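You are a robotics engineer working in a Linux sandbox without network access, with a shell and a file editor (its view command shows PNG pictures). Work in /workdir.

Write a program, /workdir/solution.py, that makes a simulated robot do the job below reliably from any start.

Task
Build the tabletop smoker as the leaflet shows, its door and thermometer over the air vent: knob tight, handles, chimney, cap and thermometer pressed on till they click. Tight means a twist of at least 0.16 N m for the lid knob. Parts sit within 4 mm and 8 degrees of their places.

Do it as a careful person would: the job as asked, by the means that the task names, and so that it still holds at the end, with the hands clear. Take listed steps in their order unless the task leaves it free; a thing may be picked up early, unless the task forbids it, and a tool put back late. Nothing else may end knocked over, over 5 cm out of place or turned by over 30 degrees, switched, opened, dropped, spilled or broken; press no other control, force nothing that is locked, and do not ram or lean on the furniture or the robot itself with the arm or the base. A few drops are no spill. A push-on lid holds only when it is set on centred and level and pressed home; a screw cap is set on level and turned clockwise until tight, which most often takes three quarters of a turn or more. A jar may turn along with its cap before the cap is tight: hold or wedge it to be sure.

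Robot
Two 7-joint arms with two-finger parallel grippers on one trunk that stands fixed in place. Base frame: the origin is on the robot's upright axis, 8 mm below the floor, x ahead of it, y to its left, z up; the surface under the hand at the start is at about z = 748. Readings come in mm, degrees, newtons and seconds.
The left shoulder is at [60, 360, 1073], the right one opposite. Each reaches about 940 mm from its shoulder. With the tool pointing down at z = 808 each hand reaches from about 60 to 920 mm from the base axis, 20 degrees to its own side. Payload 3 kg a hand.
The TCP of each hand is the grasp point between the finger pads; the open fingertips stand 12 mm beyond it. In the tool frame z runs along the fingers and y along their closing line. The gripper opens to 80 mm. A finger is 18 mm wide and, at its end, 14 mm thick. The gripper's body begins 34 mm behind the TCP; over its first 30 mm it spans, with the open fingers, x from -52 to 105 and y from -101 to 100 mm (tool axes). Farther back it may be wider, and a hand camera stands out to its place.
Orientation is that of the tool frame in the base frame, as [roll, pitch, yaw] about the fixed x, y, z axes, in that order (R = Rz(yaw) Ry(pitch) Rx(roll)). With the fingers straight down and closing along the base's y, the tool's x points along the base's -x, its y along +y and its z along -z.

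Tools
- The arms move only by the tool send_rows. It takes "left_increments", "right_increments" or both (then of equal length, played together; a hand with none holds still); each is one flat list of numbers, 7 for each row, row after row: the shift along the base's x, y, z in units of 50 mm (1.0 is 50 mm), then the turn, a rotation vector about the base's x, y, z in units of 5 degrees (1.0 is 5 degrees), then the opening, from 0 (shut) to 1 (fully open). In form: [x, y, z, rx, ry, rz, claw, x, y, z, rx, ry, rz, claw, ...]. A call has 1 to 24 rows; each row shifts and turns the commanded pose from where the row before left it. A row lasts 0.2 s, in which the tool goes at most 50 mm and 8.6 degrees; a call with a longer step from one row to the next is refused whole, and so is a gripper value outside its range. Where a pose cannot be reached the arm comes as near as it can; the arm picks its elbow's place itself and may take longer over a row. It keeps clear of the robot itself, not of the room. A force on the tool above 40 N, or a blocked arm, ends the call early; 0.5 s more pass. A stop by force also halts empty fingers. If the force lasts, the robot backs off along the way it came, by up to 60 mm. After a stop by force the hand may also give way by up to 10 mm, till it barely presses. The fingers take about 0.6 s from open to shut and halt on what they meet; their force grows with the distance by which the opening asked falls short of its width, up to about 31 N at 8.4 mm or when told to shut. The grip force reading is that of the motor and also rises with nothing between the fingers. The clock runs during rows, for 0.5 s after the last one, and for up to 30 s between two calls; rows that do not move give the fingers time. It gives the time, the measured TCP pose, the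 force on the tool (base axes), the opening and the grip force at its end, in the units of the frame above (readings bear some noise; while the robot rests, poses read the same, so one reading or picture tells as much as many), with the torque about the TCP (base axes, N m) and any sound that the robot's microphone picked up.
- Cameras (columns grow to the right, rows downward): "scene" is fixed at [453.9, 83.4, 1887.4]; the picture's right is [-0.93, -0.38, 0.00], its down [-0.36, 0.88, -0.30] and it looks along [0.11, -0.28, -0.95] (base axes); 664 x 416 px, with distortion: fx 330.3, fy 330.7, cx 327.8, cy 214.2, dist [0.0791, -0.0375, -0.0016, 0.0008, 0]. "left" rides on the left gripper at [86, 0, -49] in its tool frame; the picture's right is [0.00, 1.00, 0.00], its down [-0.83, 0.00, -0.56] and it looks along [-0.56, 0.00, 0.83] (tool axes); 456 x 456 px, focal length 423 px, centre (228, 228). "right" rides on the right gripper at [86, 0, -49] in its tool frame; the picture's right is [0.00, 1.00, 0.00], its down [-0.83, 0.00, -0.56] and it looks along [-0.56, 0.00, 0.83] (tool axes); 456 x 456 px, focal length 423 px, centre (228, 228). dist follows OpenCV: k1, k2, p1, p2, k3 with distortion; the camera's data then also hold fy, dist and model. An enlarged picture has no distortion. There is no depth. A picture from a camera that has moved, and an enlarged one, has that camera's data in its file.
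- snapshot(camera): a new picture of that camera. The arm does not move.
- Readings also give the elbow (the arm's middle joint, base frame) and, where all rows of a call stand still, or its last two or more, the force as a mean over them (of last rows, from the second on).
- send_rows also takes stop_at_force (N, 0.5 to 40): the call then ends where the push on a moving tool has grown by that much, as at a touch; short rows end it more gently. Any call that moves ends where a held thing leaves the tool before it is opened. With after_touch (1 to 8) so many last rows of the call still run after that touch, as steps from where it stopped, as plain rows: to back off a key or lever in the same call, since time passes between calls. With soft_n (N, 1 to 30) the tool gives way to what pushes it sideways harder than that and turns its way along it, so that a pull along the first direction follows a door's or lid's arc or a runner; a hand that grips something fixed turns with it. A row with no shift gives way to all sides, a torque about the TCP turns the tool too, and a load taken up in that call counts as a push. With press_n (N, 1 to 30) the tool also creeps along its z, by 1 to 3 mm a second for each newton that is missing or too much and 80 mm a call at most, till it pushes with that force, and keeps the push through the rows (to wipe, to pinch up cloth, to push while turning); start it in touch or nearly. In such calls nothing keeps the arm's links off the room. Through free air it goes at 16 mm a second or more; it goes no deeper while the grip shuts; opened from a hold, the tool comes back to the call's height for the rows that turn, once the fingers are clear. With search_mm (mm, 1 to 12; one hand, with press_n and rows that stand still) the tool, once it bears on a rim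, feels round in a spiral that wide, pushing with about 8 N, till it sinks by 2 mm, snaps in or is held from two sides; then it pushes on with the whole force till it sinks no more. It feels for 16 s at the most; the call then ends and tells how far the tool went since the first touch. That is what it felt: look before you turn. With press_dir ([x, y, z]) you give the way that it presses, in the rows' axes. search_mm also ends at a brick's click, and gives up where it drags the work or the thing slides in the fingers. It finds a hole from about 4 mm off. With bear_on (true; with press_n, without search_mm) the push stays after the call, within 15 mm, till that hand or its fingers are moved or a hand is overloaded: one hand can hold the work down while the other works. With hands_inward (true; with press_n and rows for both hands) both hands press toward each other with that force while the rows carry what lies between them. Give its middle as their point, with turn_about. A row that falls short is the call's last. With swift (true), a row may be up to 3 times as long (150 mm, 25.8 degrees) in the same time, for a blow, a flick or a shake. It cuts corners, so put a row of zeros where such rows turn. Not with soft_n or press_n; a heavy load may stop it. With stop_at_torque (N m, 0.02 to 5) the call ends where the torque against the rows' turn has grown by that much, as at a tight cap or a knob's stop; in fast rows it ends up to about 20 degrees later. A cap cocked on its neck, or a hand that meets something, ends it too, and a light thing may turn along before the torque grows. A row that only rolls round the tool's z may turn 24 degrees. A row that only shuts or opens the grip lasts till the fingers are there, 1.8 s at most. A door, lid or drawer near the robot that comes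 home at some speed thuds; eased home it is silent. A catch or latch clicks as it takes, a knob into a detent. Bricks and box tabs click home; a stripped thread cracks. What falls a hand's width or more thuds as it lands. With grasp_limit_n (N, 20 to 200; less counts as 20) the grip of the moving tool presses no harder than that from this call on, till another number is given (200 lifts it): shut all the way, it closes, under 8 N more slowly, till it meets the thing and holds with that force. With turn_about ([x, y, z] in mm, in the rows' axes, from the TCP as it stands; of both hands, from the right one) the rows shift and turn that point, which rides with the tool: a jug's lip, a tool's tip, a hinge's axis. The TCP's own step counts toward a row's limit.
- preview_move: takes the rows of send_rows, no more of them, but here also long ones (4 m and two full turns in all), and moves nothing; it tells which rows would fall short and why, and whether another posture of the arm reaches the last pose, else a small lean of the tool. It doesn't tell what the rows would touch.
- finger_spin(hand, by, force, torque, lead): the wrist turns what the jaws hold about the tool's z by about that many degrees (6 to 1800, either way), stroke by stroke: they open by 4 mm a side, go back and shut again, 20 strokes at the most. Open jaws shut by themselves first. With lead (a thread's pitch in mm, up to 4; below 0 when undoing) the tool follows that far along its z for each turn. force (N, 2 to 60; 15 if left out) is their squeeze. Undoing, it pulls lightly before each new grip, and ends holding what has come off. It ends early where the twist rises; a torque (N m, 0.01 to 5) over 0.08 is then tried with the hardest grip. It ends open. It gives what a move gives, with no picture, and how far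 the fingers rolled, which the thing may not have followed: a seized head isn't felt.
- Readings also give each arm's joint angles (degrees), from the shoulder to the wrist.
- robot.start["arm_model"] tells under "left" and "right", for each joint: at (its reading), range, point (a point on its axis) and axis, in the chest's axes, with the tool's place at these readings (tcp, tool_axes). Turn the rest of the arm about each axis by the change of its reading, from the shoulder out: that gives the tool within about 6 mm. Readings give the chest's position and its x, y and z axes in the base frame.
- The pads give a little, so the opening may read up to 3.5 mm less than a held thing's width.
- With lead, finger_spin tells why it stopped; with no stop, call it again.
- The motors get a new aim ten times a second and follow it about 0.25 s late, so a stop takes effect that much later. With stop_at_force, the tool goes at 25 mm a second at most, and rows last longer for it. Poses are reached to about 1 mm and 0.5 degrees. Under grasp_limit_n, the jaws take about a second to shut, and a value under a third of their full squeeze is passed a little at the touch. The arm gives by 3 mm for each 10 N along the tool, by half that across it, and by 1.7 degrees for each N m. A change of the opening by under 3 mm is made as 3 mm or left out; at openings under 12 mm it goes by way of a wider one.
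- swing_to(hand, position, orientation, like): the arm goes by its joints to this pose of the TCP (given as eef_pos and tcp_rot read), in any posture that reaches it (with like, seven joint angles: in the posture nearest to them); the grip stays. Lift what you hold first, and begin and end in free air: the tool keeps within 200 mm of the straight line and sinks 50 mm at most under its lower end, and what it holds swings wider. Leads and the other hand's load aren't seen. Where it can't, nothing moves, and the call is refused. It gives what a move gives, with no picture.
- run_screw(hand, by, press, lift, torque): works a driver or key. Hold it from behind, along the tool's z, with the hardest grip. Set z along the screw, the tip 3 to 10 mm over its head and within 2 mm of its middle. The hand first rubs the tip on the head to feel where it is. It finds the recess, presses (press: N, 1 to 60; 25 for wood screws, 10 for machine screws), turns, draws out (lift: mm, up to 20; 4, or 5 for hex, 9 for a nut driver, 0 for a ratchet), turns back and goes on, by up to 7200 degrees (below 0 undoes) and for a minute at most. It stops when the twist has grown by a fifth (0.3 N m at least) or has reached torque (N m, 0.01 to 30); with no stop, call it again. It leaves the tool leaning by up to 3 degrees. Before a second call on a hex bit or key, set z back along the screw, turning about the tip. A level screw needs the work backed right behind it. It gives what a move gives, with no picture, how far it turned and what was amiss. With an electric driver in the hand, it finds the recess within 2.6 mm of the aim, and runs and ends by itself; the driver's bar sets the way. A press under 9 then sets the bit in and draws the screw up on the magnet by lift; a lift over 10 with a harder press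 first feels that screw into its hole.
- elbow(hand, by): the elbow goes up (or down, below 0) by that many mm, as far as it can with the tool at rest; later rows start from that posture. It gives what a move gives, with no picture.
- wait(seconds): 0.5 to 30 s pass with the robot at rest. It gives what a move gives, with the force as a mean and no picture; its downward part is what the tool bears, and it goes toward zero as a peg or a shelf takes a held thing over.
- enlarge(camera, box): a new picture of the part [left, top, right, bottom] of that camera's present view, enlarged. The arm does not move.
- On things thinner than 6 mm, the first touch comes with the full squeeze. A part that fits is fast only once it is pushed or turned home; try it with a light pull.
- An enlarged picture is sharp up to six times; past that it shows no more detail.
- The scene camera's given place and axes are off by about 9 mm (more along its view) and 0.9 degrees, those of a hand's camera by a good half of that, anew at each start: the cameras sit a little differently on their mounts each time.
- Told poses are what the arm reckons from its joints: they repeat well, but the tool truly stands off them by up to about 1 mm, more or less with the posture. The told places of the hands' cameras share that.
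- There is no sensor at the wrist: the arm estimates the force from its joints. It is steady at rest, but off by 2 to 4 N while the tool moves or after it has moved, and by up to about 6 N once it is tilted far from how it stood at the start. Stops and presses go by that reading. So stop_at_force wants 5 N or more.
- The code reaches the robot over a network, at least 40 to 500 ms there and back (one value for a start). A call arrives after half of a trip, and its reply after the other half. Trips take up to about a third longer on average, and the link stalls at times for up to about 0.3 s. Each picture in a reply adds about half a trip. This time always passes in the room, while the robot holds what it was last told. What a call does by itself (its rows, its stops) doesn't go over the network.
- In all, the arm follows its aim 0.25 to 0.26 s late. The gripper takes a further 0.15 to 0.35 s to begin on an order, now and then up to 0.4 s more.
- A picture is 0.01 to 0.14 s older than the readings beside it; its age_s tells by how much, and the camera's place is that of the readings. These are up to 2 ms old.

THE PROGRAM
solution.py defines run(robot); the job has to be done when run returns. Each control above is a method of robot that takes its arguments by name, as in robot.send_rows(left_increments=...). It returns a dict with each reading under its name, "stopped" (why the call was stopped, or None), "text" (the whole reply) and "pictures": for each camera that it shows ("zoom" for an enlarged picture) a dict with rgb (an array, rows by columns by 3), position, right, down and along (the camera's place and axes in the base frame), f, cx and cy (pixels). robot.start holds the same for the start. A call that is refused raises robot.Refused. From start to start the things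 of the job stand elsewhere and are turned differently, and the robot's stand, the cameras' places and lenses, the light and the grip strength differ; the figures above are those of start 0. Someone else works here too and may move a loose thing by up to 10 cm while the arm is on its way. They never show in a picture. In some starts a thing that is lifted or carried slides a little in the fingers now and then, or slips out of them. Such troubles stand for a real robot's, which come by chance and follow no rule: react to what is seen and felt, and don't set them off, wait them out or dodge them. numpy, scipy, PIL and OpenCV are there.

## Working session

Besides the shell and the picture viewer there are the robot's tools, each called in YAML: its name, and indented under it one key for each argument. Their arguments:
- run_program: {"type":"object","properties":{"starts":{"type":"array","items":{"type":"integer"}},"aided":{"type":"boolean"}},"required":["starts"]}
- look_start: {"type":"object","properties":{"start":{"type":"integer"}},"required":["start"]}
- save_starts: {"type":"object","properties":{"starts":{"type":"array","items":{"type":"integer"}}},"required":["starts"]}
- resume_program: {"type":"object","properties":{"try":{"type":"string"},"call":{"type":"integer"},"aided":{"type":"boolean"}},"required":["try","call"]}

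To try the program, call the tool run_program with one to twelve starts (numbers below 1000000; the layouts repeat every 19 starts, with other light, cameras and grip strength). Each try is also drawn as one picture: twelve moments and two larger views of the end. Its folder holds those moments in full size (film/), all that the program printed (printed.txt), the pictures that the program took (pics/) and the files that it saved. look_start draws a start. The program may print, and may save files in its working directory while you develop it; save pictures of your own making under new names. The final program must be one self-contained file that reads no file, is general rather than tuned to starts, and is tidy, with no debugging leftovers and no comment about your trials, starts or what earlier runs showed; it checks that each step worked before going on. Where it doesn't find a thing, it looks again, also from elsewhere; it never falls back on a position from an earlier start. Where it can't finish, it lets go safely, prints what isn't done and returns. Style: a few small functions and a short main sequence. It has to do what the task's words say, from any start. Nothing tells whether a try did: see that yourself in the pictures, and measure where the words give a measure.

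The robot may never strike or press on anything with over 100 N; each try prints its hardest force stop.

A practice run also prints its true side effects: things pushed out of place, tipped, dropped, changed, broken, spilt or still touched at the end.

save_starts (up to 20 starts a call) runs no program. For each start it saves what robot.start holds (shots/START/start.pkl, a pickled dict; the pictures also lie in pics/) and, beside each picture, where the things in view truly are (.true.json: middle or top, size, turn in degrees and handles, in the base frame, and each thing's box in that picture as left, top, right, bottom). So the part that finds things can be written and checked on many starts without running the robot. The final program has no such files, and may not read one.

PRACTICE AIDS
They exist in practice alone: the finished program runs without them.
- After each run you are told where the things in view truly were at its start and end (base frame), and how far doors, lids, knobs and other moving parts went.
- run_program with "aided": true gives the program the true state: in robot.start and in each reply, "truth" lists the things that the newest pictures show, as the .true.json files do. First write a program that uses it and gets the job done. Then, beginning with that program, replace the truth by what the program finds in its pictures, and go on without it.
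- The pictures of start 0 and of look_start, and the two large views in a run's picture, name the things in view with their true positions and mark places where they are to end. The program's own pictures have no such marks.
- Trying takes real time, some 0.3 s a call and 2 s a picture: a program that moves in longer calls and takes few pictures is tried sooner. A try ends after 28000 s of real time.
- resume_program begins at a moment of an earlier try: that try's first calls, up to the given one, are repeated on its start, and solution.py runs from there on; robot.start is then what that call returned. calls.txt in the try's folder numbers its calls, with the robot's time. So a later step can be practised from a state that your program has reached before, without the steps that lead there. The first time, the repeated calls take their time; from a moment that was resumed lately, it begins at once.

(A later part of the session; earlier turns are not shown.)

```bash
cd /workdir && cat src/a_geometry.py src/b_shapes.py
```

```text
"""Builds the tabletop smoker.

Every part is a wire model that is fitted to the edges in the hand cameras' pictures. The same
models give the clearances for grasps and paths. Units are mm, degrees and newtons. A part's frame
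has its origin in the middle of its foot, x from its front to its back and z up.
"""
import collections
import contextlib
import copy
import functools
import itertools
from dataclasses import dataclass
from typing import Callable

import cv2
import numpy as np
from numpy.linalg import inv, norm
from scipy.optimize import least_squares
from scipy.spatial.distance import cdist
from scipy.spatial.transform import Rotation


class Trouble(Exception):
    """A step did not work out; 'about' names the thing whose place is in doubt."""

    def __init__(self, text, about=None):
        super().__init__(text)
        self.about = about


# ---------------------------------------------------------------- frames and solids

def frame(x=0, y=0, z=0, roll=0, pitch=0, yaw=0):
    pose = np.eye(4)
    pose[:3, :3] = Rotation.from_euler("xyz", [roll, pitch, yaw], degrees=True).as_matrix()
    pose[:3, 3] = x, y, z
    return pose


def apply(pose, points):
    return points @ pose[:3, :3].T + pose[:3, 3]


def about(centre, motion):
    """A motion that is given in another frame, in the base frame."""
    return centre @ motion @ inv(centre)


def turn_of(pose):
    return Rotation.from_matrix(pose[:3, :3]).as_rotvec(degrees=True)


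def yaw_of(pose):
    return np.degrees(np.arctan2(pose[1, 0] - pose[0, 1], pose[0, 0] + pose[1, 1]))


def levelled(pose):
    """The pose, if it lies, rolled about its z till its x is level."""
    return pose @ frame(yaw=np.degrees(np.arctan2(-pose[2, 0], pose[2, 1])) * (abs(pose[2, 2]) < 0.9))


def wrap(angle, period=360):
    return (angle + period / 2) % period - period / 2


def line(start, end, spacing):
    """Rows of a point and the direction of the edge there."""
    span = np.subtract(end, start)
    count = max(1, round(norm(span) / spacing))
    points = start + np.outer((np.arange(count) + 0.5) / count, span)
    return np.c_[points, np.tile(span / norm(span), (count, 1))]


def circle(radius, z, spacing):
    angle = np.linspace(0, 2 * np.pi, max(4, round(2 * np.pi * radius / spacing)), endpoint=False)
    cos, sin = np.cos(angle), np.sin(angle)
    return np.c_[radius * cos, radius * sin, z + 0 * cos, -sin, cos, 0 * cos]


class Box:
    """A block between two bounds on each axis; a single number means as far to either side."""

    def __init__(self, *bounds, at=np.eye(4), drawn=True):
        self.low, self.high = np.transpose([(-b, b) if np.isscalar(b) else b for b in bounds]) * 1.0
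        self.at, self.back, self.drawn = at, inv(at), drawn

    def edges(self, spacing, eye=None):
        corners = np.array(list(itertools.product(*zip(self.low, self.high))))
        return np.vstack([line(a, b, spacing) for a, b in itertools.combinations(corners, 2)
                          if (a != b).sum() == 1])

    def distance(self, points):
        beyond = np.maximum(self.low - points, points - self.high)
        return norm(np.maximum(beyond, 0), axis=1) + np.minimum(beyond.max(1), 0)

    def hides(self, points, eye):
        bounds = np.array([self.low + SKIN, self.high - SKIN])[:, None]
        along = (bounds - points) / (eye - points + 1e-9)
        return np.maximum(along.min(0).max(1), 0) < np.minimum(along.max(0).min(1), 1)


class Tube:
    """A cone's frustum between two (radius, z) rims, hollow if its wall is thin."""

    def __init__(self, low, high, wall=np.inf, at=np.eye(4), drawn=True):
        self.rims, self.wall = np.array([low, high], float), wall
        self.slope = (high[0] - low[0]) / (high[1] - low[1])
        self.at, self.back, self.drawn = at, inv(at), drawn

    def outside(self, points):
        radius = np.interp(points[..., 2], self.rims[:, 1], self.rims[:, 0])
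        return np.hypot(points[..., 0], points[..., 1]) - radius

    def edges(self, spacing, eye=None):
        """The rims and, seen from an eye, the two outlines."""
        found = [circle(r - w, z, spacing) for r, z in self.rims for w in (0, self.wall) if r > w]
        if eye is not None:
            cosine = (self.rims[0, 0] + self.slope * (eye[2] - self.rims[0, 1])) / norm(eye[:2])
            for side in (-1, 1) if abs(cosine) < 1 else ():
                angle = np.arctan2(eye[1], eye[0]) + side * np.arccos(cosine)
                ends = [(r * np.cos(angle), r * np.sin(angle), z) for r, z in self.rims]
                found.append(line(*ends, spacing))
        return np.vstack(found)

    def distance(self, points):
        out = self.outside(points)
        across = np.maximum(out, -self.wall - out) / np.hypot(1, self.slope)
        along = np.maximum(self.rims[0, 1] - points[:, 2], points[:, 2] - self.rims[1, 1])
        return np.hypot(across.clip(0), along.clip(0)) + np.minimum(np.maximum(across, along), 0)

    def hides(self, points, eye):
        ray = eye - points + 1e-9
        ends = (self.rims[:, 1:] + [[SKIN], [-SKIN]] - points[:, 2]) / ray[:, 2]
        first, last = np.sort(ends, axis=0).clip(0, 1)
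        speed = (ray[:, :2] ** 2).sum(1)
        nearest = -(points[:, :2] * ray[:, :2]).sum(1) / speed
        miss = norm(points[:, :2] + nearest[:, None] * ray[:, :2], axis=1)
        flare = self.slope * ray[:, 2]
        deepest = nearest + flare * miss / np.sqrt(speed * np.maximum(speed - flare ** 2, 1e-9))
        out = self.outside(points + np.array([first, last, deepest.clip(first, last)])[..., None] * ray)
        return (first < last) & (out.min(0) < -SKIN) & (out.max(0) > SKIN - self.wall)


SKIN = 0.05  # an edge on a solid's surface is not hidden by so thin a layer of it


def lathe(*profile, **options):
    return [Tube(low, high, **options) for low, high in zip(profile, profile[1:]) if high[1] > low[1]]


class Shape:
    """Solids that make up a rigid thing."""

    def __init__(self, *solids):
        self.solids = solids
        self.wire = np.vstack([apply(s.at, s.edges(4)[:, :3]) for s in solids])
        self.bounds = Box(*zip(self.wire.min(0), self.wire.max(0)))
        self.middle = (self.bounds.low + self.bounds.high) / 2
        self.radius = norm(self.wire - self.middle, axis=1).max()

    @functools.cache
    def drawing(self, marks):
        """The same shape, drawn by the marks that tell its turn or else by its round rest."""
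        solids = self.solids_at(np.eye(4))
        for solid in solids:
            solid.drawn &= marks == (isinstance(solid, Box) or norm(solid.at[:2, 2:] * [100, 1]) > 5)
        return Shape(*solids)

    def solids_at(self, pose):
        solids = [copy.copy(solid) for solid in self.solids]
        for solid in solids:
            solid.at, solid.back = pose @ solid.at, inv(pose @ solid.at)
        return solids


@dataclass(eq=False)
class Body:
    """A shape somewhere in the base frame."""
    shape: Shape
    pose: np.ndarray

    @property
    def middle(self):
        return apply(self.pose, self.shape.middle)

    def edges(self, spacing, eye):
        found = []
        for solid in (s for s in self.shape.solids if s.drawn):
            pose = self.pose @ solid.at
            edges = solid.edges(spacing, apply(inv(pose), eye))
            found.append(np.c_[apply(pose, edges[:, :3]), edges[:, 3:] @ pose[:3, :3].T])
        return np.vstack(found)

    def hides(self, points, eye):
        points, eye = apply(inv(self.pose), points), apply(inv(self.pose), eye)
        hidden = self.shape.bounds.hides(points, eye)
        if hidden.any():
            hidden[hidden] = np.any([s.hides(apply(s.back, points[hidden]), apply(s.back, eye))
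                                     for s in self.shape.solids], axis=0)
        return hidden

    def distance(self, other, limit):
        """How near the other body's edges come to this one, if nearer than the limit."""
        points = apply(inv(self.pose) @ other.pose, other.shape.wire)
        points = points[self.shape.bounds.distance(points) < limit]
        if not len(points):
            return limit
        return min(s.distance(apply(s.back, points)).min() for s in self.shape.solids)


def clearance(movers, obstacles, limit):
    for a, b in itertools.product(movers, obstacles):
        if norm(a.middle - b.middle) < a.shape.radius + b.shape.radius + limit:
            limit = min(limit, a.distance(b, limit), b.distance(a, limit))
    return limit


# ---------------------------------------------------------------- the parts' shapes

@functools.cache
def around(*angles):
    return np.array([frame(yaw=angle) for angle in angles])


def front_patch(radius, angle, low, high):
    """The outline of a plate or window that reaches so far to either side of a round wall's front."""
    skin = (-radius - 0.1, -radius)
    return ([Box(skin, 0.1, (low, high), at=at) for at in around(-angle, angle)]
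            + [Box(skin, radius * np.radians(angle) / 3, (z, z + 0.1), at=at)
               for at in around(-angle / 1.5, 0, angle / 1.5) for z in (low, high)])


BOWL = Shape(
    Tube((64, 37), (66, 40), drawn=False), *lathe((66, 40), (90, 65), (90, 100), wall=3),
    Tube((55, 40), (55, 48), wall=3),
    *(Tube((4, 0), (4, 0.3), at=at @ frame(-91, 0, 81, pitch=-90)) for at in around(-10.8, -3.6, 3.6, 10.8)),
    *front_patch(91, 15.7, 68, 93),
    *(Tube((4, 8), (4, 50), at=at @ frame(92, pitch=-18)) for at in around(0, 120, 240)))
BASKET = Shape(
    Tube((49.3, 0), (50, 41.7), wall=3), Tube((47, 0), (47, 22), wall=26, drawn=False),
    Tube((47, 0), (47, 3), drawn=False))
CHUNK = Shape(Tube((18.3, 0), (18.3, 36)))
BARREL = Shape(
    Tube((90, 12), (90, 132), wall=3), Tube((85.5, 0), (85.5, 18), wall=3), *front_patch(86.6, 14.6, 33.5, 63.5),
    *(Box(x, sorted((side * y, side * 34.4)), (22.4, 70.3)) for side in (1, -1)
      for x, y in (((-102.6, -86), 31.2), ((-102.6, -100.6), 25))),
    Box((-102.6, -86), 34.4, (22.4, 24)),
    *(Box(15.9, y, (94.5, 105.8), at=at) for at in around(0, 180) for y in ((89, 110.5), (115.6, 119))),
    *(Box((inner, 87), 6, (z - 3, z), at=at) for at in around(*range(30, 360, 60)) for inner, z in ((78, 112), (68, 67))))
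DOOR = Shape(Box(1.3, 29.8, (0, 50)), Box(3.9, 11.7, (50, 67.5)))
HANDLE = Shape(Box(12.3, 2.1, (0, 13)), Box(34, 7.2, (14, 30)))
PAN = Shape(
    Tube((57, 0), (57, 3)), Tube((59, 3), (65, 29), wall=2, drawn=False), Tube((75, 30), (75, 31), wall=12),
    *lathe((4, 3), (4, 50), (9, 50), (9, 63)))
GRATE = Shape(
    Tube((83.6, 0.9), (83.6, 2.1), wall=2.4), Box(2, 17, (3, 26)),
    *(Tube((1.2, -half), (1.2, half), at=frame(x, 0, 1.5, roll=90))
      for x in 13.7 * np.arange(-5, 6) for half in [np.sqrt(81 ** 2 - x ** 2)]))
LID = Shape(
    *lathe((85.5, 0), (85.5, 8), (91, 8), (91, 11), (90, 11), (86, 35), (68, 56), (3, 56), (3, 70)),
    Tube((10.5, 56), (10.5, 68), wall=2, at=frame(45)), Tube((9, 56), (9, 60), at=frame(45), drawn=False),
    Tube((7.7, 56), (7.7, 68), wall=3, at=frame(-46)), Tube((6, 56), (6, 60), at=frame(-46), drawn=False))
KNOB = Shape(*lathe((8, 0), (8, 15.5), (11, 15.5), (15, 20), (15, 30.5), (11, 34)))
CHIMNEY = Shape(Tube((14, 0), (14, 60), wall=1.9))
CAP = Shape(*lathe((9, 0), (11, 10.5), (19, 10.5), (19, 19.5), (1, 28.5)))
THERMOMETER = Shape(*lathe((0.8, 0), (1.8, 3), (1.8, 41.9), (18, 41.9), (18, 52)))
STAND = Shape(
    Box(34.8, 124.6, (0, 10)), Box(15, (90, 120), (10, 46.5)), Tube((10, 10), (10, 22), at=frame(y=45)),
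    *(Box(x, (-120, -56), (10, 24)) for x in ((-7, -2.3), (2.3, 7))))
REST = Shape(
    Box(40, 45, (0, 7)), *(Box(19.7, y, (7, 21), at=at) for y in ((18, 22.3), (27.7, 32)) for at in around(0, 180)))
TABLE = Shape(Box((0, 1200), 1100, (-60, -0.5), drawn=False))


@functools.cache
def finger_shape(opening):
    """Both fingers in the tool's frame: pads, their carriers and the links to the gripper's body."""
    solids = []
    for at in (np.diag([1, side, 1, 1]) @ frame(y=opening / 2) for side in (1, -1)):
        solids += [Box((8.8, 9), y, (-6, 9.6), at=at) for y in ((0, 9.4), (9.4, 14.3))]
        solids += [Box(8.9, (0, 14.3), (-6, 12), at=at, drawn=False),
                   Box(8.9, (-6, 0), (-20, 0), at=at @ frame(0, 14.3, -6, roll=34), drawn=False),
                   Box(11, (12, 26), (-34, -23), at=at, drawn=False)]
    return Shape(*solids)


WRIST = Shape(
    Box(15, 102, (-50, -34)), Box(23, 102, (-100, -50)), Box((-52, -33), 16, (-82, -43)),
    Box(12, 12, (-36, 0), at=frame(86, 0, -49, pitch=-34)), Box((20, 85), 6, (-100, -60)), Tube((50, -260), (50, -100)),
    Box(75, 75, (-150, -115)))
FOREARM = Shape(Tube((70, -150), (70, 300), at=frame(pitch=-90)))
```

```bash
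cd /workdir && cat src/d_arm.py src/e_parts.py
```

```text
# ---------------------------------------------------------------- moving

DOWN = frame(pitch=180)
DOWNWARD = [0, 0, -1]
NEAREST, FARTHEST = 232, 717  # from the shoulder to the wrist
MOST_SPIN = 148  # of the hand, either way from the middle of its range


def tool_pose(position, yaw, tilt=0):
    """Fingers down, and leaning by the tilt away from the camera, which looks along the yaw."""
    return frame(*position, pitch=-tilt, yaw=yaw) @ DOWN


def heading(tool):
    return yaw_of(tool @ DOWN)


def lean(tool):
    return np.degrees(np.arccos(np.clip(-tool[..., 2, 2], -1, 1)))


def raised(pose, height):
    return frame(z=height) @ pose


class Arm:
    """One arm with its latest readings."""

    def __init__(self, robot, name):
        self.robot, self.name, self.side = robot, name, 1 if name == "left" else -1
        self.shoulder = np.array([60, 360 * self.side, 1073])
        self.sounds, self.camera = "", robot.start["pictures"][name]
        self.note(robot.start)
        self.opening = min(self.width, 80)
        self.lens = Lens(inv(self.pose) @ camera_pose(self.camera), np.eye(4))
        self.home = tool_pose([390, 590 * self.side, 1200], 35 * self.side)

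    def note(self, reply):
        self.pose = frame(*reply[self.name + "_eef_pos"], *reply[self.name + "_tcp_rot"])
        self.width, self.joints = reply[self.name + "_width"], reply[self.name + "_joint angles"]
        self.push = reply[self.name + "_ft_force"][2]
        self.sounds += "".join(line for line in reply["text"].splitlines(True) if line.startswith("heard"))
        return reply["stopped"]

    def shoot(self, body=None):
        """Takes a picture, enlarged around a body if there is room for that."""
        self.note(self.robot.wait(seconds=0.5))
        if body:
            centre = np.array([self.camera["cx"], self.camera["cy"]])
            x, y, z = apply(inv(self.pose @ self.lens.mount @ self.lens.error), body.middle)
            half = max(40, (body.shape.radius + 25) * self.camera["f"] / z)
            if half < 0.85 * centre.min():
                middle = (centre + np.array([x, y]) * self.camera["f"] / z).clip(half, 2 * centre - half)
                reply = self.robot.enlarge(camera=self.name, box=np.r_[middle - half, middle + half].round().tolist())
                return Shot(reply["pictures"]["zoom"], self.lens, self.width)
        return Shot(self.robot.snapshot(camera=self.name)["pictures"][self.name], self.lens, self.width)

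    def send(self, steps, **options):
        """Plays steps of a shift and a turn each. Gives why they were stopped, if they were."""
        rows = [[*step[:3] / 50, *step[3:] / 5, self.opening / 80] for step in steps]
        for first in range(0, len(rows), 24):
            increments = {self.name + "_increments": np.ravel(rows[first:first + 24]).tolist()}
            stopped = self.note(self.robot.send_rows(**increments, **options))
            if stopped:
                return stopped
        return None

    def follow(self, *poses, pace=45, **options):
        """Goes through the poses, at most by the pace in a row."""
        steps = []
        for before, after in zip((self.pose, *poses), poses):
            step = np.r_[after[:3, 3] - before[:3, 3], turn_of(after @ inv(before))]
            count = int(max(norm(step[:3]) / pace, norm(step[3:]) / 8.4)) + 1
            steps += [step / count] * count
        return self.send(steps, **options)

    def move(self, *poses, **options):
        stopped = self.follow(*poses, **options)
        if stopped:
            raise Trouble(f"the {self.name} hand was stopped: {stopped}")

    def aim(self, pose):
        """Takes out what is left of the way to a pose near by."""
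        for _ in range(3):
            if norm(self.pose[:3, 3] - pose[:3, 3]) < 0.4 and norm(turn_of(inv(self.pose) @ pose)) < 0.4:
                break
            self.move(pose, pace=10)

    def stay(self, rows, **options):
        return self.send(np.zeros((rows, 6)), **options)

    def jaws(self, opening):
        if opening != self.opening:
            self.opening = opening
            self.stay(3)

    def wrist(self, pose):
        """From the shoulder to the middle of the wrist."""
        axis = pose[:3, 2]
        flange = pose[:3, 3] - 207 * axis - self.shoulder
        outward = flange * [1, 1, 0]
        outward -= (outward @ axis) * axis
        return flange - 88 * outward / norm(outward)

    def polar(self, pose):
        """Radius, bearing, height, spin and lean of a pose, seen from the shoulder."""
        x, y, z = pose[:3, 3] - self.shoulder
        bearing, yaw = np.degrees(np.arctan2(y, x)), heading(pose)
        lean = turn_of(frame(yaw=-yaw) @ pose @ DOWN)
        return np.r_[np.hypot(x, y), bearing, z, wrap(yaw - bearing + 45 * self.side), lean]

    def from_polar(self, polar):
        """That pose, or the nearest to it within reach."""
        radius, bearing, z, spin = polar[:4]
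        pose = frame(*self.shoulder, yaw=bearing) @ frame(radius, 0, z, yaw=spin - 45 * self.side)
        pose[:3, :3] = pose[:3, :3] @ Rotation.from_rotvec(polar[4:], degrees=True).as_matrix() @ DOWN[:3, :3]
        wrist = self.wrist(pose)
        out = norm(wrist[:2])
        allowed = np.clip(out, *np.sqrt((np.square([NEAREST, FARTHEST]) - wrist[2] ** 2).clip(0)))
        pose[:2, 3] += wrist[:2] * (allowed / out - 1)
        return pose

    def strain(self, pose):
        """How awkward a pose is for the arm: infinite if out of reach."""
        stretch, spin = norm(self.wrist(pose)), abs(self.polar(pose)[3])
        if not NEAREST < stretch < FARTHEST or spin > MOST_SPIN:
            return np.inf
        return max(0, stretch - 690, 270 - stretch) / 4 + (spin / 90) ** 2

    def bodies(self, pose, opening):
        """The fingers, the hand and the forearm at a pose."""
        wrist = self.wrist(pose)
        forearm = frame(*self.shoulder + wrist, yaw=np.degrees(np.arctan2(wrist[1], wrist[0])))
        return [Body(finger_shape(round(opening)), pose), Body(WRIST, pose), Body(FOREARM, forearm)]

    def shadow(self, pose):
        """Points along the whole arm at a pose, as seen from above."""
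        corners = np.array([self.shoulder, self.shoulder + self.wrist(pose), pose[:3, 3] - 207 * pose[:3, 2], pose[:3, 3]])
        return np.linspace(corners[:-1, :2], corners[1:, :2], 12).reshape(-1, 2)

    def leg(self, start, end):
        change = abs(end - start)
        count = int(max(norm(change[:3] * [1, 12, 1]) / 40,
                        (abs((end - start)[[1, 3]].sum()) + norm(change[4:])) / 8)) + 1
        return [self.from_polar(polar) for polar in np.linspace(start, end, count + 1)]

    def travel(self, goal, obstacles, load=None):
        """Goes up, across and down to the goal, no higher than is needed to clear everything."""
        def is_clear(pose):
            carried = [Body(load.shape, pose @ load.pose)] if load else []
            return clearance(self.bodies(pose, max(self.width, self.opening)) + carried, obstacles, 25) >= 25

        start, end = self.polar(self.pose), self.polar(goal)
        for height in np.arange(max(start[2], end[2]), max(start[2], end[2], 130) + 25, 25):
            over = [np.r_[polar[:2], height, polar[3:]] for polar in (start, end)]
            if all(is_clear(pose) for pose in self.leg(*over)):
                break
        corners = [start, *over, end]
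        poses = [pose for a, b in zip(corners, corners[1:]) for pose in self.leg(a, b)[1:]]
        self.move(*poses, pace=30 if load else 48)

    def park(self, obstacles):
        """Leaves the table to the other arm and straightens the elbow."""
        if norm(self.pose[:3, 3] - self.home[:3, 3]) > 20:
            self.travel(self.home, obstacles)
        if abs(self.joints[2]) > 20:
            orientation = Rotation.from_matrix(self.home[:3, :3]).as_euler("xyz", degrees=True)
            with contextlib.suppress(self.robot.Refused):
                self.note(self.robot.swing_to(hand=self.name, position=self.home[:3, 3].tolist(),
                                              orientation=orientation.tolist(), like=[-35, -29, 0, 128, 0, 80, 0]))


# ---------------------------------------------------------------- the leaflet

@dataclass(eq=False)
class Grip:
    """Where the middle of the pads goes on a part; they close along that frame's y."""
    at: np.ndarray
    width: float
    opening: float  # to take it
    release: float  # to let go of it
    cost: float = 0


@dataclass(eq=False)
class Part:
    name: str
    shape: Shape
    host: str  # the part that takes it
    seat: np.ndarray  # its place in the host's frame
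    depth: float  # of its way in, from the seat's mouth
    symmetry: int  # the turn after which it is the same again
    grips: list
    fastening: str = "loose"
    tumbles: tuple = ()  # the tilts at which a small part comes to rest after a fall

    @property
    def headroom(self):
        """The height over its seat at which it is clear of its host."""
        return SHAPES[self.host].bounds.high[2] - self.seat[2, 3] + 12

    def stances(self, step):
        """The poses in which it can rest on a level top, turned by so many degrees from one to the next."""
        depth, width, _ = self.shape.bounds.high
        for tilt in self.tumbles:
            pose = frame(roll=tilt) @ frame(yaw=90 * (width > 2 * depth)) @ frame(*-self.shape.middle)
            pose = raised(pose, -apply(pose, self.shape.wire)[:, 2].min())
            yield from around(*range(0, 360 if tilt % 180 else self.symmetry, step)) @ pose


ROUND = 15


def centre_grips(z, width, cost=0):
    return [Grip(frame(x, 0, z), width, width + 16, width + 12, cost + 4 * abs(x)) for x in (0, 4)]


DOOR_GRIPS = [Grip(frame(x, 0, z), 24, 38, 32, cost) for x, z, cost in ((-8, 63, 0), (-8, 66, 3), (-10.5, 61, 20))]
HANDLE_GRIPS = [Grip(frame(x, 0, z), 16, 28, 20, cost) for x, z, cost in ((27, 27, 0), (31, 26, 1), (30, 29.5, 4))]
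HANDLE_GRIPS += [Grip(frame(0, y, z, yaw=90), 69, 80, 77, cost=25) for y, z in ((0, 25), (3, 22), (6, 22), (0, 16))]
HANDLE_GRIPS += [Grip(frame(x, 6, 22, roll=90), 16, 32, 28, cost=25) for x in (-25, 25)]
PARTS = [
    Part("basket", BASKET, "bowl", frame(z=40), 8, ROUND, [Grip(frame(0, 48.5, 36), 3, 22, 18)]),
    Part("chunk", CHUNK, "basket", frame(z=3), 20, ROUND,
         [Grip(frame(z=32), 36.5, 52, 44), Grip(frame(z=18, roll=90), 36, 52, 48)], tumbles=(0, 90)),
    Part("barrel", BARREL, "bowl", frame(z=88), 12, 360,
         [Grip(at @ frame(0, 88.5, 123), 3, 20, 18) for at in around(*range(0, 360, 10))]),
    Part("door", DOOR, "barrel", frame(-97, 0, 24), 47, 180, DOOR_GRIPS, tumbles=(90,)),
    Part("left handle", HANDLE, "barrel", frame(0, 113, 92.5), 13, 180, HANDLE_GRIPS, "push", (90, 115, 180)),
    Part("right handle", HANDLE, "barrel", frame(0, -113, 92.5), 13, 180, HANDLE_GRIPS, "push", (90, 115, 180)),
    Part("pan", PAN, "barrel", frame(z=39), 45, ROUND,
         [Grip(frame(z=z), 18, 36, 30, cost) for z, cost in ((61, 0), (65, 5))]),
    Part("grate", GRATE, "barrel", frame(z=112), 20, 180,
         [Grip(frame(z=18, yaw=90), 4, 22, 18), Grip(frame(z=19), 34, 48, 44, cost=6)]),
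    Part("lid", LID, "barrel", frame(z=124), 8, 360,
         [Grip(at @ frame(z=70), 6, 22, 18) for at in around(*range(0, 180, 15))]),
    Part("knob", KNOB, "lid", frame(z=56), 14, ROUND, centre_grips(25, 30) + centre_grips(20, 30, cost=20),
         "screw", (0, 71, 100, 180)),
    Part("chimney", CHIMNEY, "lid", frame(45, 0, 56), 12, ROUND,
         centre_grips(49, 27.5) + [Grip(frame(z=30, roll=90), 60, 78, 74)], "press", (0, 90)),
    Part("cap", CAP, "chimney", frame(z=50), 10, ROUND, centre_grips(18, 38) + centre_grips(12, 38, cost=20),
         "press", (0, 51, 90, 153)),
    Part("thermometer", THERMOMETER, "lid", frame(-46, 0, 28), 40, ROUND,
         centre_grips(48, 36) + centre_grips(38.5, 36, cost=20) + [Grip(frame(z=14), 3.6, 22, 18, cost=20)],
         "press", (68, 90, 180))]

# What there is to find at first: the shape, the turns to try for one that isn't round, and what it holds.
LAYOUT = {
    "barrel": (BARREL, None, {}), "bowl": (BOWL, None, {}), "lid": (LID, None, {}),
    "pan": (PAN, [0], {}), "grate": (GRATE, None, {}), "basket": (BASKET, [0], {}),
    "stand": (STAND, range(-56, 57, 8), {"thermometer": (0, 105, 10), "chimney": (0, 45, 10),
                                         "cap": (0, -12, 10), "door": (0, -88, 10)}),
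    "rest": (REST, range(-90, 90, 15), {"left handle": (0, 25, 7), "right handle": (0, -25, 7)}),
    "chunk": (CHUNK, [0], {}), "knob": (KNOB, [0], {})}
SHAPES = {"bowl": BOWL} | {part.name: part.shape for part in PARTS}
CLICKING = [part for part in PARTS if part.fastening in ("push", "press")]
```

```bash
cd /workdir && cat src/f_bench.py
```

```text
# ---------------------------------------------------------------- knowing where things are

# The left hand's x, y, z, yaw and tilt for a look over the table; the right hand mirrors them.
SURVEY = [(400, 620, 1200, 10, -14), (420, 320, 1200, 0, -4), (450, 80, 1200, -10, -14), (700, 250, 1180, 80, -10),
          (480, 520, 1200, 90, -14), (640, 360, 1130, 0, -20), (720, 420, 1180, -90, -2), (620, 300, 1150, -180, -25)]
LOOKING = 44  # the opening at which a hand's camera sees both fingers whole
SURE = 0.2  # the score from which a thing counts as seen
TALLEST = 130  # of the loose things
ARMS_APART = 240
TABLE_MIDDLE, TABLE_SPAN = frame(650, -100), [400, 800]


def cheapest(options, surcharge):
    """The best of (cost, option) pairs after a surcharge, which is only worked out where it can matter."""
    least, choice = np.inf, None
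    for cost, option in sorted(options, key=lambda entry: entry[0]):
        if cost >= least:
            break
        cost += surcharge(option)
        if cost < least:
            least, choice = cost, option
    return least, choice


class Bench:
    """The arms, and what is known of the things on the table."""

    def __init__(self, robot):
        self.arms = [Arm(robot, name) for name in ("left", "right")]
        self.table, self.things, self.carriers, self.arm = 740, {}, {}, self.arms[0]
        for name, (shape, _, riders) in LAYOUT.items():
            self.things[name] = Body(shape, TABLE_MIDDLE)
            self.things |= {rider: Body(SHAPES[rider], TABLE_MIDDLE @ frame(*at)) for rider, at in riders.items()}
            self.carriers |= dict.fromkeys(riders, name)
        self.lost, self.shifts = set(self.things), itertools.cycle((0, 50, -25, 25))
        self.first_shots = []  # of the table before anything was touched
        self.vacated = []  # free places on the table
        self.failures = []  # the tool's poses for grasps of the present part that came to nothing

    def heard(self, sound):
        return sum(arm.sounds.count(sound) for arm in self.arms)

    @property
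    def clicks(self):
        return self.heard("snap") - self.heard("pop")

    def partner(self, arm):
        return self.arms[arm is self.arms[0]]

    def others(self, *names):
        known = [body for name, body in self.things.items() if name not in (*names, *self.lost)]
        return known + [Body(TABLE, frame(z=self.table))]

    def skyline(self, *names):
        """What a travelling hand keeps clear of, also if something on the table has been moved."""
        return self.others(*names) + [Body(TABLE, frame(z=self.table + TALLEST))]

    def stack(self, name):
        """The thing and all that it carries."""
        return [name] + [top for rider, carrier in self.carriers.items() if carrier == name for top in self.stack(rider)]

    def put(self, name, pose):
        sunk = self.table - apply(pose, self.things[name].shape.wire)[:, 2].min()
        motion = raised(pose, max(0, sunk - 1)) @ inv(self.things[name].pose)
        for moved in self.stack(name):
            self.things[moved].pose = motion @ self.things[moved].pose
            self.lost.discard(moved)

    def seat(self, part):
        return self.things[part.host].pose @ part.seat

    def is_seated(self, part):
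        miss = inv(self.seat(part)) @ self.things[part.name].pose
        return (max(norm(miss[:3, 3]), norm(miss[:3, 2] - [0, 0, 1]) * part.shape.radius) < 3.8
                and (part.symmetry == ROUND or abs(wrap(yaw_of(miss), part.symmetry)) < 4))

    def use(self, arm):
        for other in self.arms:
            if other is not arm or abs(arm.joints[2]) > 40:
                other.park(self.skyline())
        self.arm = arm

    def overview(self):
        """Shots of the whole table, each time from somewhat other places."""
        shots, shift = [], next(self.shifts)
        for arm in (self.arm, self.partner(self.arm)):
            self.use(arm)
            arm.opening = LOOKING
            for x, y, z, yaw, tilt in SURVEY:
                arm.travel(tool_pose([x + shift, (y + shift) * arm.side, z], yaw * arm.side, tilt), self.skyline())
                shots.append(arm.shoot())
        return shots

    def survey(self):
        shots, lenses = self.overview(), [arm.lens for arm in self.arms]
        self.table = align_lenses(shots, lenses, self.table)
        for name in LAYOUT:
            self.find(name, shots)
        self.table, self.first_shots = fit_lenses(shots, lenses, self.others()[:-1], self.table), shots
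        for shot in shots:
            shot.maps.clear()

    def stands_apart(self, body):
        return all(norm((body.pose - other.pose)[:2, 3]) > 0.8 * sum(b.shape.bounds.high[:2].min() for b in (body, other))
                   for other in self.others()[:-1])

    def has_room(self, body):
        """Whether the body is neither sunk into something known nor the same as it."""
        core = Body(Shape(Box(1, 1, 1)), frame(*body.middle))
        return all(clearance([body, core], [other], 0) > -3.5
                   and (other.shape is not body.shape or norm(body.middle - other.middle) > 10)
                   for other in self.others()[:-1])

    def spots(self, name):
        """Places all over the table, four of them next to where the thing was."""
        places = self.things[name].middle[:2] + grid(200, 800, 1600)[:, :2, 3] + 100
        return [frame(*place, self.table) for place in places if all(abs(place - TABLE_MIDDLE[:2, 3]) < TABLE_SPAN)]

    def standing(self, name, shots):
        """The score and body for a thing, with what it carries, that stands anywhere on the table."""
        (shape, turns, _), back, others = LAYOUT[name], inv(self.things[name].pose), self.others()
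        whole = Shape(*(solid for body in map(self.things.get, self.stack(name))
                        for solid in body.shape.solids_at(back @ body.pose)))
        poses = [spot @ turn for spot in self.spots(name) for turn in around(*turns or [0])]
        for mark, body in ranked(search(whole if turns else whole.drawing(False), poses, shots, STANDING, others)):
            if self.stands_apart(Body(shape, body.pose)) and (name != "knob" or brownness(body, shots, others) > 0.83):
                return [(mark, body if turns else turned_to_fit(Body(whole, body.pose), shots, others))]
        return []

    def fallen(self, part, shots):
        """Scores and bodies for a part where it was, in its seat, and lying where nothing like it lay at first."""
        others = self.others()
        poses = [raised(spot @ stance, 3) for spot in self.spots(part.name) for stance in part.stances(15)]
        found = [(mark - max(0, score(body, self.first_shots, others)), body)
                 for mark, body in search(part.shape, poses, shots, FALLEN, others) if self.has_room(body)]
        for pose, favour in ((self.things[part.name].pose, 1.15), (self.seat(part), 1.05)):
            mark, body = match(Body(part.shape, pose), shots, FALLEN, others)
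            found.append((favour * mark, body))
        return [(mark, Body(part.shape, levelled(body.pose)) if part.symmetry == ROUND else body) for mark, body in found]

    def find(self, name, shots, part=None):
        """Searches for a thing and, if it is a part that has been handled, in every way in which it may lie."""
        self.carriers.pop(name, None)
        self.lost.update(self.stack(name))
        found = (self.standing(name, shots) if name in LAYOUT else []) + (self.fallen(part, shots) if part else [])
        for mark, body in ranked(found)[:1]:
            if mark > SURE:
                self.put(name, body.pose)

    def is_gone(self, name, shots):
        body, others = self.things[name], self.others(name)
        in_view = sum(len(shot.outline(body, others)[0]) for shot in shots) > 150
        return in_view and scan(body, shots, grid(1, 4, 4), others)[0] < 0.7 * SURE

    def review(self, name):
        """Looks all around a thing and over the table, and searches for whatever is not in its place."""
        shots = []
        with contextlib.suppress(Trouble):
            while len(shots) < 4 and name not in self.lost:
                shots.append(self.point(self.arm, name, heading(self.arm.pose) + 90, 400, -10).shoot())
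        shots += self.overview()
        for other in LAYOUT:
            if other not in (name, *self.carriers) and (other in self.lost or self.is_gone(other, shots)):
                self.find(other, shots)
        self.find(name, shots, next((part for part in PARTS if part.name == name), None))
        if name in self.lost:
            raise Trouble(f"the {name} is nowhere to be seen", name)

    def point(self, arm, name, yaw, distance, tilt, period=360):
        """Gives the arm's camera a clear view of a thing, from about that side and distance."""
        body, partner = self.things[name], self.partner(arm)
        others = self.others(name) + partner.bodies(partner.pose, partner.width)[:2]
        points, options = apply(body.pose, body.shape.wire[::3]), []
        for turn, lean, farther in itertools.product(range(-180, 180, 15), (0, -10, 10, -25), (0, -50, 60, 130)):
            pose = tool_pose(body.middle, yaw + turn, tilt + lean)
            pose = pose @ frame(*-apply(arm.lens.mount, np.array([0, 0, distance + farther])))
            options.append((arm.strain(pose) + (wrap(turn, period) / 20) ** 2 + abs(lean) / 5 + abs(farther) / 30, pose))

        def hindrance(pose):
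            if (cdist(arm.shadow(pose), partner.shadow(partner.pose)).min() < ARMS_APART
                    or clearance(arm.bodies(pose, 80), self.skyline(), 25) < 25):
                return np.inf
            eye = (pose @ arm.lens.mount)[:3, 3]
            return 20 * np.any([other.hides(points, eye) for other in others], axis=0).mean()

        pose = cheapest(options, hindrance)[1]
        if pose is None:
            raise Trouble(f"the {arm.name} hand finds no view of the {name}")
        arm.opening = 80
        arm.travel(pose, self.skyline())
        return arm

    def locate(self, name, shots, slack=STANDING):
        """Fits a thing anew near its known place."""
        body, others = self.things[name], self.others(name)
        mark, body = match(body, shots, slack, others)
        if name in LAYOUT and not LAYOUT[name][1]:
            body = turned_to_fit(body, shots, others, span=2 * slack[5])
            fit(body, shots, slack, others)
        if min(mark / 1.3, score(body, shots[-1:], others)) < SURE / 2:
            raise Trouble(f"the {name} is not where it was expected", name)
        self.put(name, body.pose)

    def inspect(self, name, yaw, tilt=0):
        shot = self.point(self.arm, name, yaw, 310, tilt).shoot(self.things[name])
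        self.locate(name, [shot])
        return shot

    def face(self, name):
        """Inspects a thing from the smoker's front."""
        return self.inspect(name, yaw_of(self.things["bowl"].pose) - 15 * self.arm.side, 5)


# ---------------------------------------------------------------- choosing a grasp

BACK = frame(z=-35)  # from a grasp to where the open fingers are clear of the part
MOST_LEAN = 55


@dataclass
class Way:
    """One way to hold a part where it rests."""
    tool: np.ndarray
    effort: float
    risk: Callable  # worked out only where it can matter


@dataclass
class Grasp:
    arm: Arm
    grip: Grip
    hold: np.ndarray  # the tool's pose in the part's frame
    goal: np.ndarray  # the part's pose in its host's frame
    direct: bool  # whether that is its seat


def risk(arm, pose, opening, width, body, obstacles):
    """The cost of how narrowly the hand gets to a body with open fingers, and up with shut ones."""
    approach = [pose, pose @ frame(z=-12)] + [raised(pose @ BACK, height) for height in (0, 45, 90, 135)]
    empty = [arm.bodies(step, opening) for step in approach]
    full = [arm.bodies(raised(pose, height), width) for height in (12, 30, 60, 105, 150)]
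    fingers, hand = 4, 15
    for ways, near in ((empty, obstacles + [body]), (full, obstacles)):
        fingers = clearance([way[0] for way in ways], obstacles, fingers)
        hand = clearance([body for way in ways for body in way[1:]], near, hand) if fingers > 0.8 else 0
        if hand < 2.5 or clearance([empty[0][0]], [body], 1) < 0.8:
            return np.inf
    return 8 / fingers + 60 / hand - 6


def is_blind(bench, part, camera):
    """Whether the host hides the part's foot from a camera that rises with it to the seat's mouth."""
    foot, eye = (raised(pose, part.depth + 5)[:3, 3] for pose in (bench.seat(part), camera))
    return bench.things[part.host].hides(foot[None], eye)[0]


def ways_to_hold(bench, part, pose, seated=False):
    """Lists the ways for each arm, grip and angle of the hand."""
    ways, body, others = collections.defaultdict(list), Body(part.shape, pose), bench.others(part.name)
    for grip, flip, tilt in itertools.product(part.grips, (0, 180), range(-180, 180, 6)):
        tools = pose @ around(*range(0, 360, part.symmetry)) @ grip.at @ tool_pose([0, 0, 0], flip, tilt) @ frame(z=-3)
        for arm, tool in itertools.product(bench.arms, tools[(lean(tools) < MOST_LEAN) & (abs(tools[:, 2, 1]) < 0.24)]):
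            effort = max(arm.strain(tool), arm.strain(raised(tool, part.headroom if seated else 35)))
            if effort < np.inf:
                effort += grip.cost / 2 + lean(tool) / 9 + (lean(tool) / 42) ** 4
                effort += 12 * (seated and is_blind(bench, part, tool @ arm.lens.mount))
                effort += sum(5 for failed in bench.failures if norm(turn_of(inv(failed) @ tool)) < 30)
                danger = functools.partial(risk, arm, tool, grip.release if seated else grip.opening, grip.width, body, others)
                ways[arm, grip, flip, tilt].append(Way(tool, effort, functools.cache(danger)))
    return ways


def link(takes, goals):
    """The cheapest pair of ways that brings a part in one grasp to one of some (cost, ways) goals."""
    return cheapest([(cost + take.effort + put.effort, (take, put, *key[:2])) for cost, puts in goals for key in takes
                     for take, put in itertools.product(takes[key], puts.get(key, ()))],
                    lambda option: option[0].risk() + option[1].risk())


def choose_grasp(bench, part):
    """The grasp that best takes the part to its seat, or else to a free place on the way there."""
    pose, stops = bench.things[part.name].pose, []
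    takes, goals = ways_to_hold(bench, part, pose), [(0, ways_to_hold(bench, part, bench.seat(part), seated=True))]
    for _ in range(3):
        choice = link(takes, goals)[1]
        if choice:
            take, put, arm, grip = choice
            hold = inv(pose) @ take.tool
            return Grasp(arm, grip, hold, inv(bench.things[part.host].pose) @ put.tool @ inv(hold), direct=not stops)
        stops = stops or [ways_to_hold(bench, part, place @ stance) for place in bench.vacated for stance in part.stances(45)]
        goals = sorted(((link(stop, goals)[0], stop) for stop in stops), key=lambda goal: goal[0])[:8]
    raise Trouble(f"no hand can bring the {part.name} to its seat")
```

```bash
cd /workdir && cat src/g_steps.py
```

```text
# ---------------------------------------------------------------- bringing a part to its seat

NUDGES = [np.eye(4)] + [about(at, frame(radius)) for radius in (1.3, 2.6) for at in around(0, 120, 240, 60, 180, 300)]


def feel(arm, goal, pace=2.5):
    """Goes toward the goal till the hand meets something. Gives the way that is left."""
    left = np.inf
    while True:
        stopped = arm.follow(goal, pace=pace, stop_at_force=6)
        before, left = left, norm(goal[:3, 3] - arm.pose[:3, 3])
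        if not stopped or left < 4 or left > before - 1.5:
            return left


def reach(arm, goal):
    """Goes to a goal that should be free."""
    if feel(arm, goal, pace=4.5) > 4:
        raise Trouble(f"something is in the way of the {arm.name} hand")
    arm.aim(goal)


def descend(bench, pose, *held, load=None):
    """Travels over the loose things and feels its way down between them."""
    bench.arm.travel(raised(pose, max(0, bench.table + TALLEST + 20 - pose[2, 3])), bench.skyline(*held), load)
    reach(bench.arm, pose)


def is_holding(grasp):
    return grasp.arm.opening == 0 and abs(grasp.arm.width - grasp.grip.width) < min(4, 0.75 * grasp.grip.width)


def let_go(arm, opening):
    if arm.push > 6:
        arm.stay(4, press_n=2, press_dir=DOWNWARD)
    arm.jaws(opening)
    arm.move(arm.pose @ BACK, pace=8)


def take(bench, part, grasp):
    arm, body = grasp.arm, bench.things[part.name]
    side_view = bench.inspect(part.name, heading(body.pose @ grasp.hold) - 60 * arm.side)
    arm.opening = grasp.grip.opening
    descend(bench, body.pose @ grasp.hold @ BACK)
    bench.locate(part.name, [side_view, arm.shoot()], LEANING if part.shape.radius < 50 else STANDING)
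    arm.aim(body.pose @ grasp.hold @ BACK)
    reach(arm, body.pose @ grasp.hold)
    arm.jaws(0)
    if not is_holding(grasp):
        raise Trouble(f"the fingers did not close on the {part.name}")
    arm.move(raised(arm.pose, 35), pace=7)


def line_up(bench, part, grasp, host_view):
    """Finds, with both hands' cameras, how the part lies between the pads and where its host is."""
    arm, watcher = grasp.arm, bench.partner(grasp.arm)
    body, host, own = bench.things[part.name], bench.things[part.host], arm.shoot()
    body.pose = arm.pose @ inv(grasp.hold)
    across, anchor = watcher.shoot(body), watcher.shoot(host)
    for shot in (across, anchor):
        shot.blockers += arm.bodies(arm.pose, arm.width)[:2]
    if host_view:
        fit(host, [host_view, own], STANDING, bench.others(part.host))
    else:
        bench.locate(part.host, [own, anchor], PUSHED)
    if bench.is_gone(part.host, [anchor]):
        raise Trouble(f"the {part.host} is not where it was expected", part.host)
    seen = match(host, [anchor], SHIFTED, bench.others(part.host))[1]
    across.told = frame(*host.middle - seen.middle) @ across.told
    body.pose = match(body, [own, across], HELD, bench.others(part.name), arm.pose @ frame(z=3))[1].pose
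    grasp.hold = inv(body.pose) @ arm.pose


def insert(bench, part, grasp, host_view):
    def over(height, nudge=np.eye(4)):
        return nudge @ raised(bench.things[part.host].pose @ grasp.goal @ grasp.hold, height)

    arm = grasp.arm
    arm.travel(over(part.headroom), bench.skyline(part.name), Body(part.shape, inv(grasp.hold)))
    bench.put(part.name, arm.pose @ inv(grasp.hold))
    bench.point(bench.partner(arm), part.name, heading(arm.pose) + 90, 400, 30, period=180)
    for count, nudge in enumerate(NUDGES):
        if count in (0, 1, 7):
            reach(arm, over(part.headroom))
            line_up(bench, part, grasp, None if count else host_view)  # a miss may have pushed the host
            arm.aim(over(part.headroom))
        reach(arm, over(part.depth + 5, nudge))
        feel(arm, over(-2, nudge))
        height = arm.pose[2, 3] - over(0)[2, 3]
        if height < (3 if part.fastening == "loose" else max(part.depth / 2, part.depth - 10)):
            return
    raise Trouble(f"the {part.name} does not go into its seat")


def set_down(bench, part, grasp, pose):
    bench.partner(grasp.arm).park(bench.skyline())
    descend(bench, raised(pose @ grasp.hold, 50), part.name, load=Body(part.shape, inv(grasp.hold)))
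    feel(grasp.arm, raised(pose @ grasp.hold, -2))
    bench.put(part.name, pose)


@contextlib.contextmanager
def holding(bench, part, grasp):
    """Has the part in the hand for a while; after a trouble it is set back where it was."""
    origin = None
    try:
        take(bench, part, grasp)
        origin = bench.things[part.name].pose
        yield
    except Trouble:
        bench.failures.append(grasp.arm.pose)
        if origin is not None and is_holding(grasp):
            set_down(bench, part, grasp, origin)
        raise
    finally:
        let_go(grasp.arm, np.clip(grasp.arm.width + 4, grasp.grip.release, 80))
        bench.partner(grasp.arm).park(bench.skyline())


def bring(bench, part):
    """Sets the part into its seat."""
    origin, grasp = bench.things[part.name].pose, choose_grasp(bench, part)
    bench.use(grasp.arm)
    if not grasp.direct:
        with holding(bench, part, grasp):
            set_down(bench, part, grasp, bench.things[part.host].pose @ grasp.goal)
        raise Trouble(f"the {part.name} had to be set down for another grasp")
    host_view = bench.face(part.host)
    with holding(bench, part, grasp):
        insert(bench, part, grasp, host_view)
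        bench.put(part.name, bench.seat(part))
        if part.fastening == "press":
            press(bench, (12, 18, 24, 24), CLICKING.index(part) + 1)
    if not part.tumbles:
        bench.vacated.append(frame(*origin[:2, 3], bench.table))


# ---------------------------------------------------------------- fastening

def press(bench, forces, clicks):
    """Presses down ever harder till so many parts have clicked."""
    for force in forces:
        if bench.clicks < clicks:
            bench.arm.stay(8, press_n=force, press_dir=DOWNWARD)


def push_on(bench, part, clicks):
    """Presses on the part's top with shut fingers."""
    body, others = Body(part.shape, bench.seat(part)), bench.others(part.name)
    poses = [(tilt, body.pose @ tool_pose([0, 0, part.shape.bounds.high[2] + 4], yaw, tilt) @ frame(z=-12))
             for yaw in range(0, 360, 90) for tilt in range(-24, 25, 6)]
    options = [(arm.strain(raised(pose, 30)) + abs(tilt) / 3 + 5 * (arm is not bench.arm), (arm, pose))
               for arm in bench.arms for tilt, pose in poses]
    choice = cheapest(options, lambda option: risk(*option, 0, 0, body, others))[1]
    if choice is not None:
        arm, pose = choice
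        bench.use(arm)
        arm.opening = 0
        descend(bench, raised(pose, 30))
        feel(arm, raised(pose, -5), pace=1.5)
        press(bench, (12, 18, 24, 30, 30, 30), clicks)
        let_go(arm, 0)


def click_home(bench, part):
    """Makes sure that this part has clicked, and that none before it has popped out."""
    clicks = CLICKING.index(part) + 1
    for other in reversed(CLICKING[:clicks]):
        if bench.clicks < clicks and (other is part or bench.heard("pop")):
            push_on(bench, other, clicks)
    if bench.clicks < clicks:
        if part.shape is CHIMNEY:  # its ends look alike, but only one of them clicks
            bench.put(part.name, bench.seat(part) @ about(frame(*CHIMNEY.middle), frame(roll=180)))
        raise Trouble(f"the {part.name} did not click")


def widest_stroke(bench):
    """The arm that can turn the knob farthest in one grip, and its poses from first to last."""
    head, options = apply(bench.things["lid"].pose, np.array([0, 0, 84])), []
    for arm, tilt in itertools.product(bench.arms, (0, 3, 6, 10)):
        middle = arm.polar(tool_pose(head, 0))[1] - 45 * arm.side
        poses = [tool_pose(head, middle + spin, tilt) for spin in range(140, -141, -20)]
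        for fine, run in itertools.groupby(poses, lambda pose: arm.strain(pose) < np.inf):
            run = list(run)
            options.append((fine * len(run) / (3 + tilt), (arm, run)))
    return ranked(options)[0][1]


@contextlib.contextmanager
def at_knob(bench, arm, pose):
    """Has the open hand around the knob for a while."""
    bench.use(arm)
    arm.opening = 50
    arm.travel(pose @ BACK, bench.skyline())
    try:
        reach(arm, pose)
        yield
    finally:
        let_go(arm, 50)


def grip_knob(arm):
    arm.jaws(0)
    if abs(arm.width - 30) > 4:
        raise Trouble("the fingers did not close on the knob")


def turn_knob(arm, poses):
    """One stroke, bearing down so that the lid stays. Gives its angle and whether the knob stopped it."""
    bear = dict(press_n=20, press_dir=DOWNWARD, bear_on=True)
    here, first = arm.polar(arm.pose), arm.polar(raised(poses[0], 6))  # over the lid's collars
    over = np.r_[first[:3], here[3], first[4:]]
    arm.move(arm.from_polar(over), pace=5)
    arm.jaws(50)
    arm.move(*arm.leg(over, first))
    arm.aim(poses[0])
    grip_knob(arm)
    arm.stay(4, **bear)
    stopped = arm.send(np.tile([0, 0, 0, 0, 0, -20 / 7], (7 * len(poses) - 7, 1)), stop_at_torque=0.35, **bear)
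    arm.stay(4, press_n=2, press_dir=DOWNWARD)
    arm.jaws(37)
    return first[3] - arm.polar(arm.pose)[3], "torque" in (stopped or "")


def tighten(bench):
    """Turns the knob till it holds against fresh grips, the more of them the sooner it stops."""
    bench.face("lid")
    (arm, poses), turned, stops = widest_stroke(bench), 0, 0
    with at_knob(bench, arm, poses[0]):
        while stops < (3 if turned > 3 * 360 else 5):
            if turned > 8 * 360:
                raise Trouble("the knob does not get tight")
            angle, held = turn_knob(arm, poses)
            turned, stops = turned + angle, held * (1 + stops * (angle < 25))


def square_lid(bench):
    """Turns the lid by its tight knob till its front is over the vent."""
    for _ in range(4):
        shot = bench.face("lid")
        bench.put("lid", turned_to_fit(bench.things["lid"], [shot], bench.others("lid")).pose)
        bench.locate("lid", [shot])
        off = wrap(yaw_of(bench.things["bowl"].pose) - yaw_of(bench.things["lid"].pose))
        if abs(off) < 2.5:
            return
        arm, poses = widest_stroke(bench)
        pose = poses[len(poses) // 2]
        turned = about(frame(*pose[:3, 3]), frame(yaw=off)) @ pose
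        with at_knob(bench, arm, pose):
            grip_knob(arm)
            arm.move(raised(pose, 3), raised(turned, 3), turned, pace=1)
        bench.put("lid", bench.things["lid"].pose @ frame(yaw=off))
    raise Trouble("the lid does not stay over the vent")


# ---------------------------------------------------------------- the job

def check_seat(bench, part):
    shots, body = [bench.face(part.name), bench.arm.shoot()], bench.things[part.name]
    upright = frame(*body.pose[:3, 3], yaw=yaw_of(body.pose))
    bench.locate(part.host, shots[1:], PUSHED)
    bench.locate(part.name, shots[:1], COCKED)
    if not bench.is_seated(part):
        raise Trouble(f"the {part.name} does not sit right")
    bench.put(part.name, upright)


def fit_part(bench, part):
    if not bench.is_seated(part):
        bring(bench, part)
    bench.carriers[part.name] = part.host
    if part in CLICKING:
        click_home(bench, part)
    elif part.fastening == "screw":
        tighten(bench)
        square_lid(bench)
    else:
        check_seat(bench, part)


def install(bench, part):
    """Fits a part; after a trouble it looks around and tries again."""
    doubtful, bench.failures = {part.host, part.name} & bench.lost, []
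    for _ in range(7):
        try:
            for name in doubtful:
                bench.review(name)
            return fit_part(bench, part)
        except Trouble as trouble:
            print(f"{part.name}: {trouble}")
            doubtful = {trouble.about or part.name}
    raise Trouble(f"the {part.name} could not be fitted")


def run(robot):
    bench, to_do = Bench(robot), list(PARTS)
    try:
        bench.survey()
        while to_do:
            install(bench, to_do[0])
            to_do.pop(0)
        print("The smoker is built.")
    except (Trouble, robot.Refused) as trouble:
        print(f"Stopped: {trouble}. Not done: {', '.join(part.name for part in to_do)}.")
    for arm in (bench.partner(bench.arm), bench.arm):
        with contextlib.suppress(Trouble, robot.Refused):
            arm.park(bench.skyline())
```

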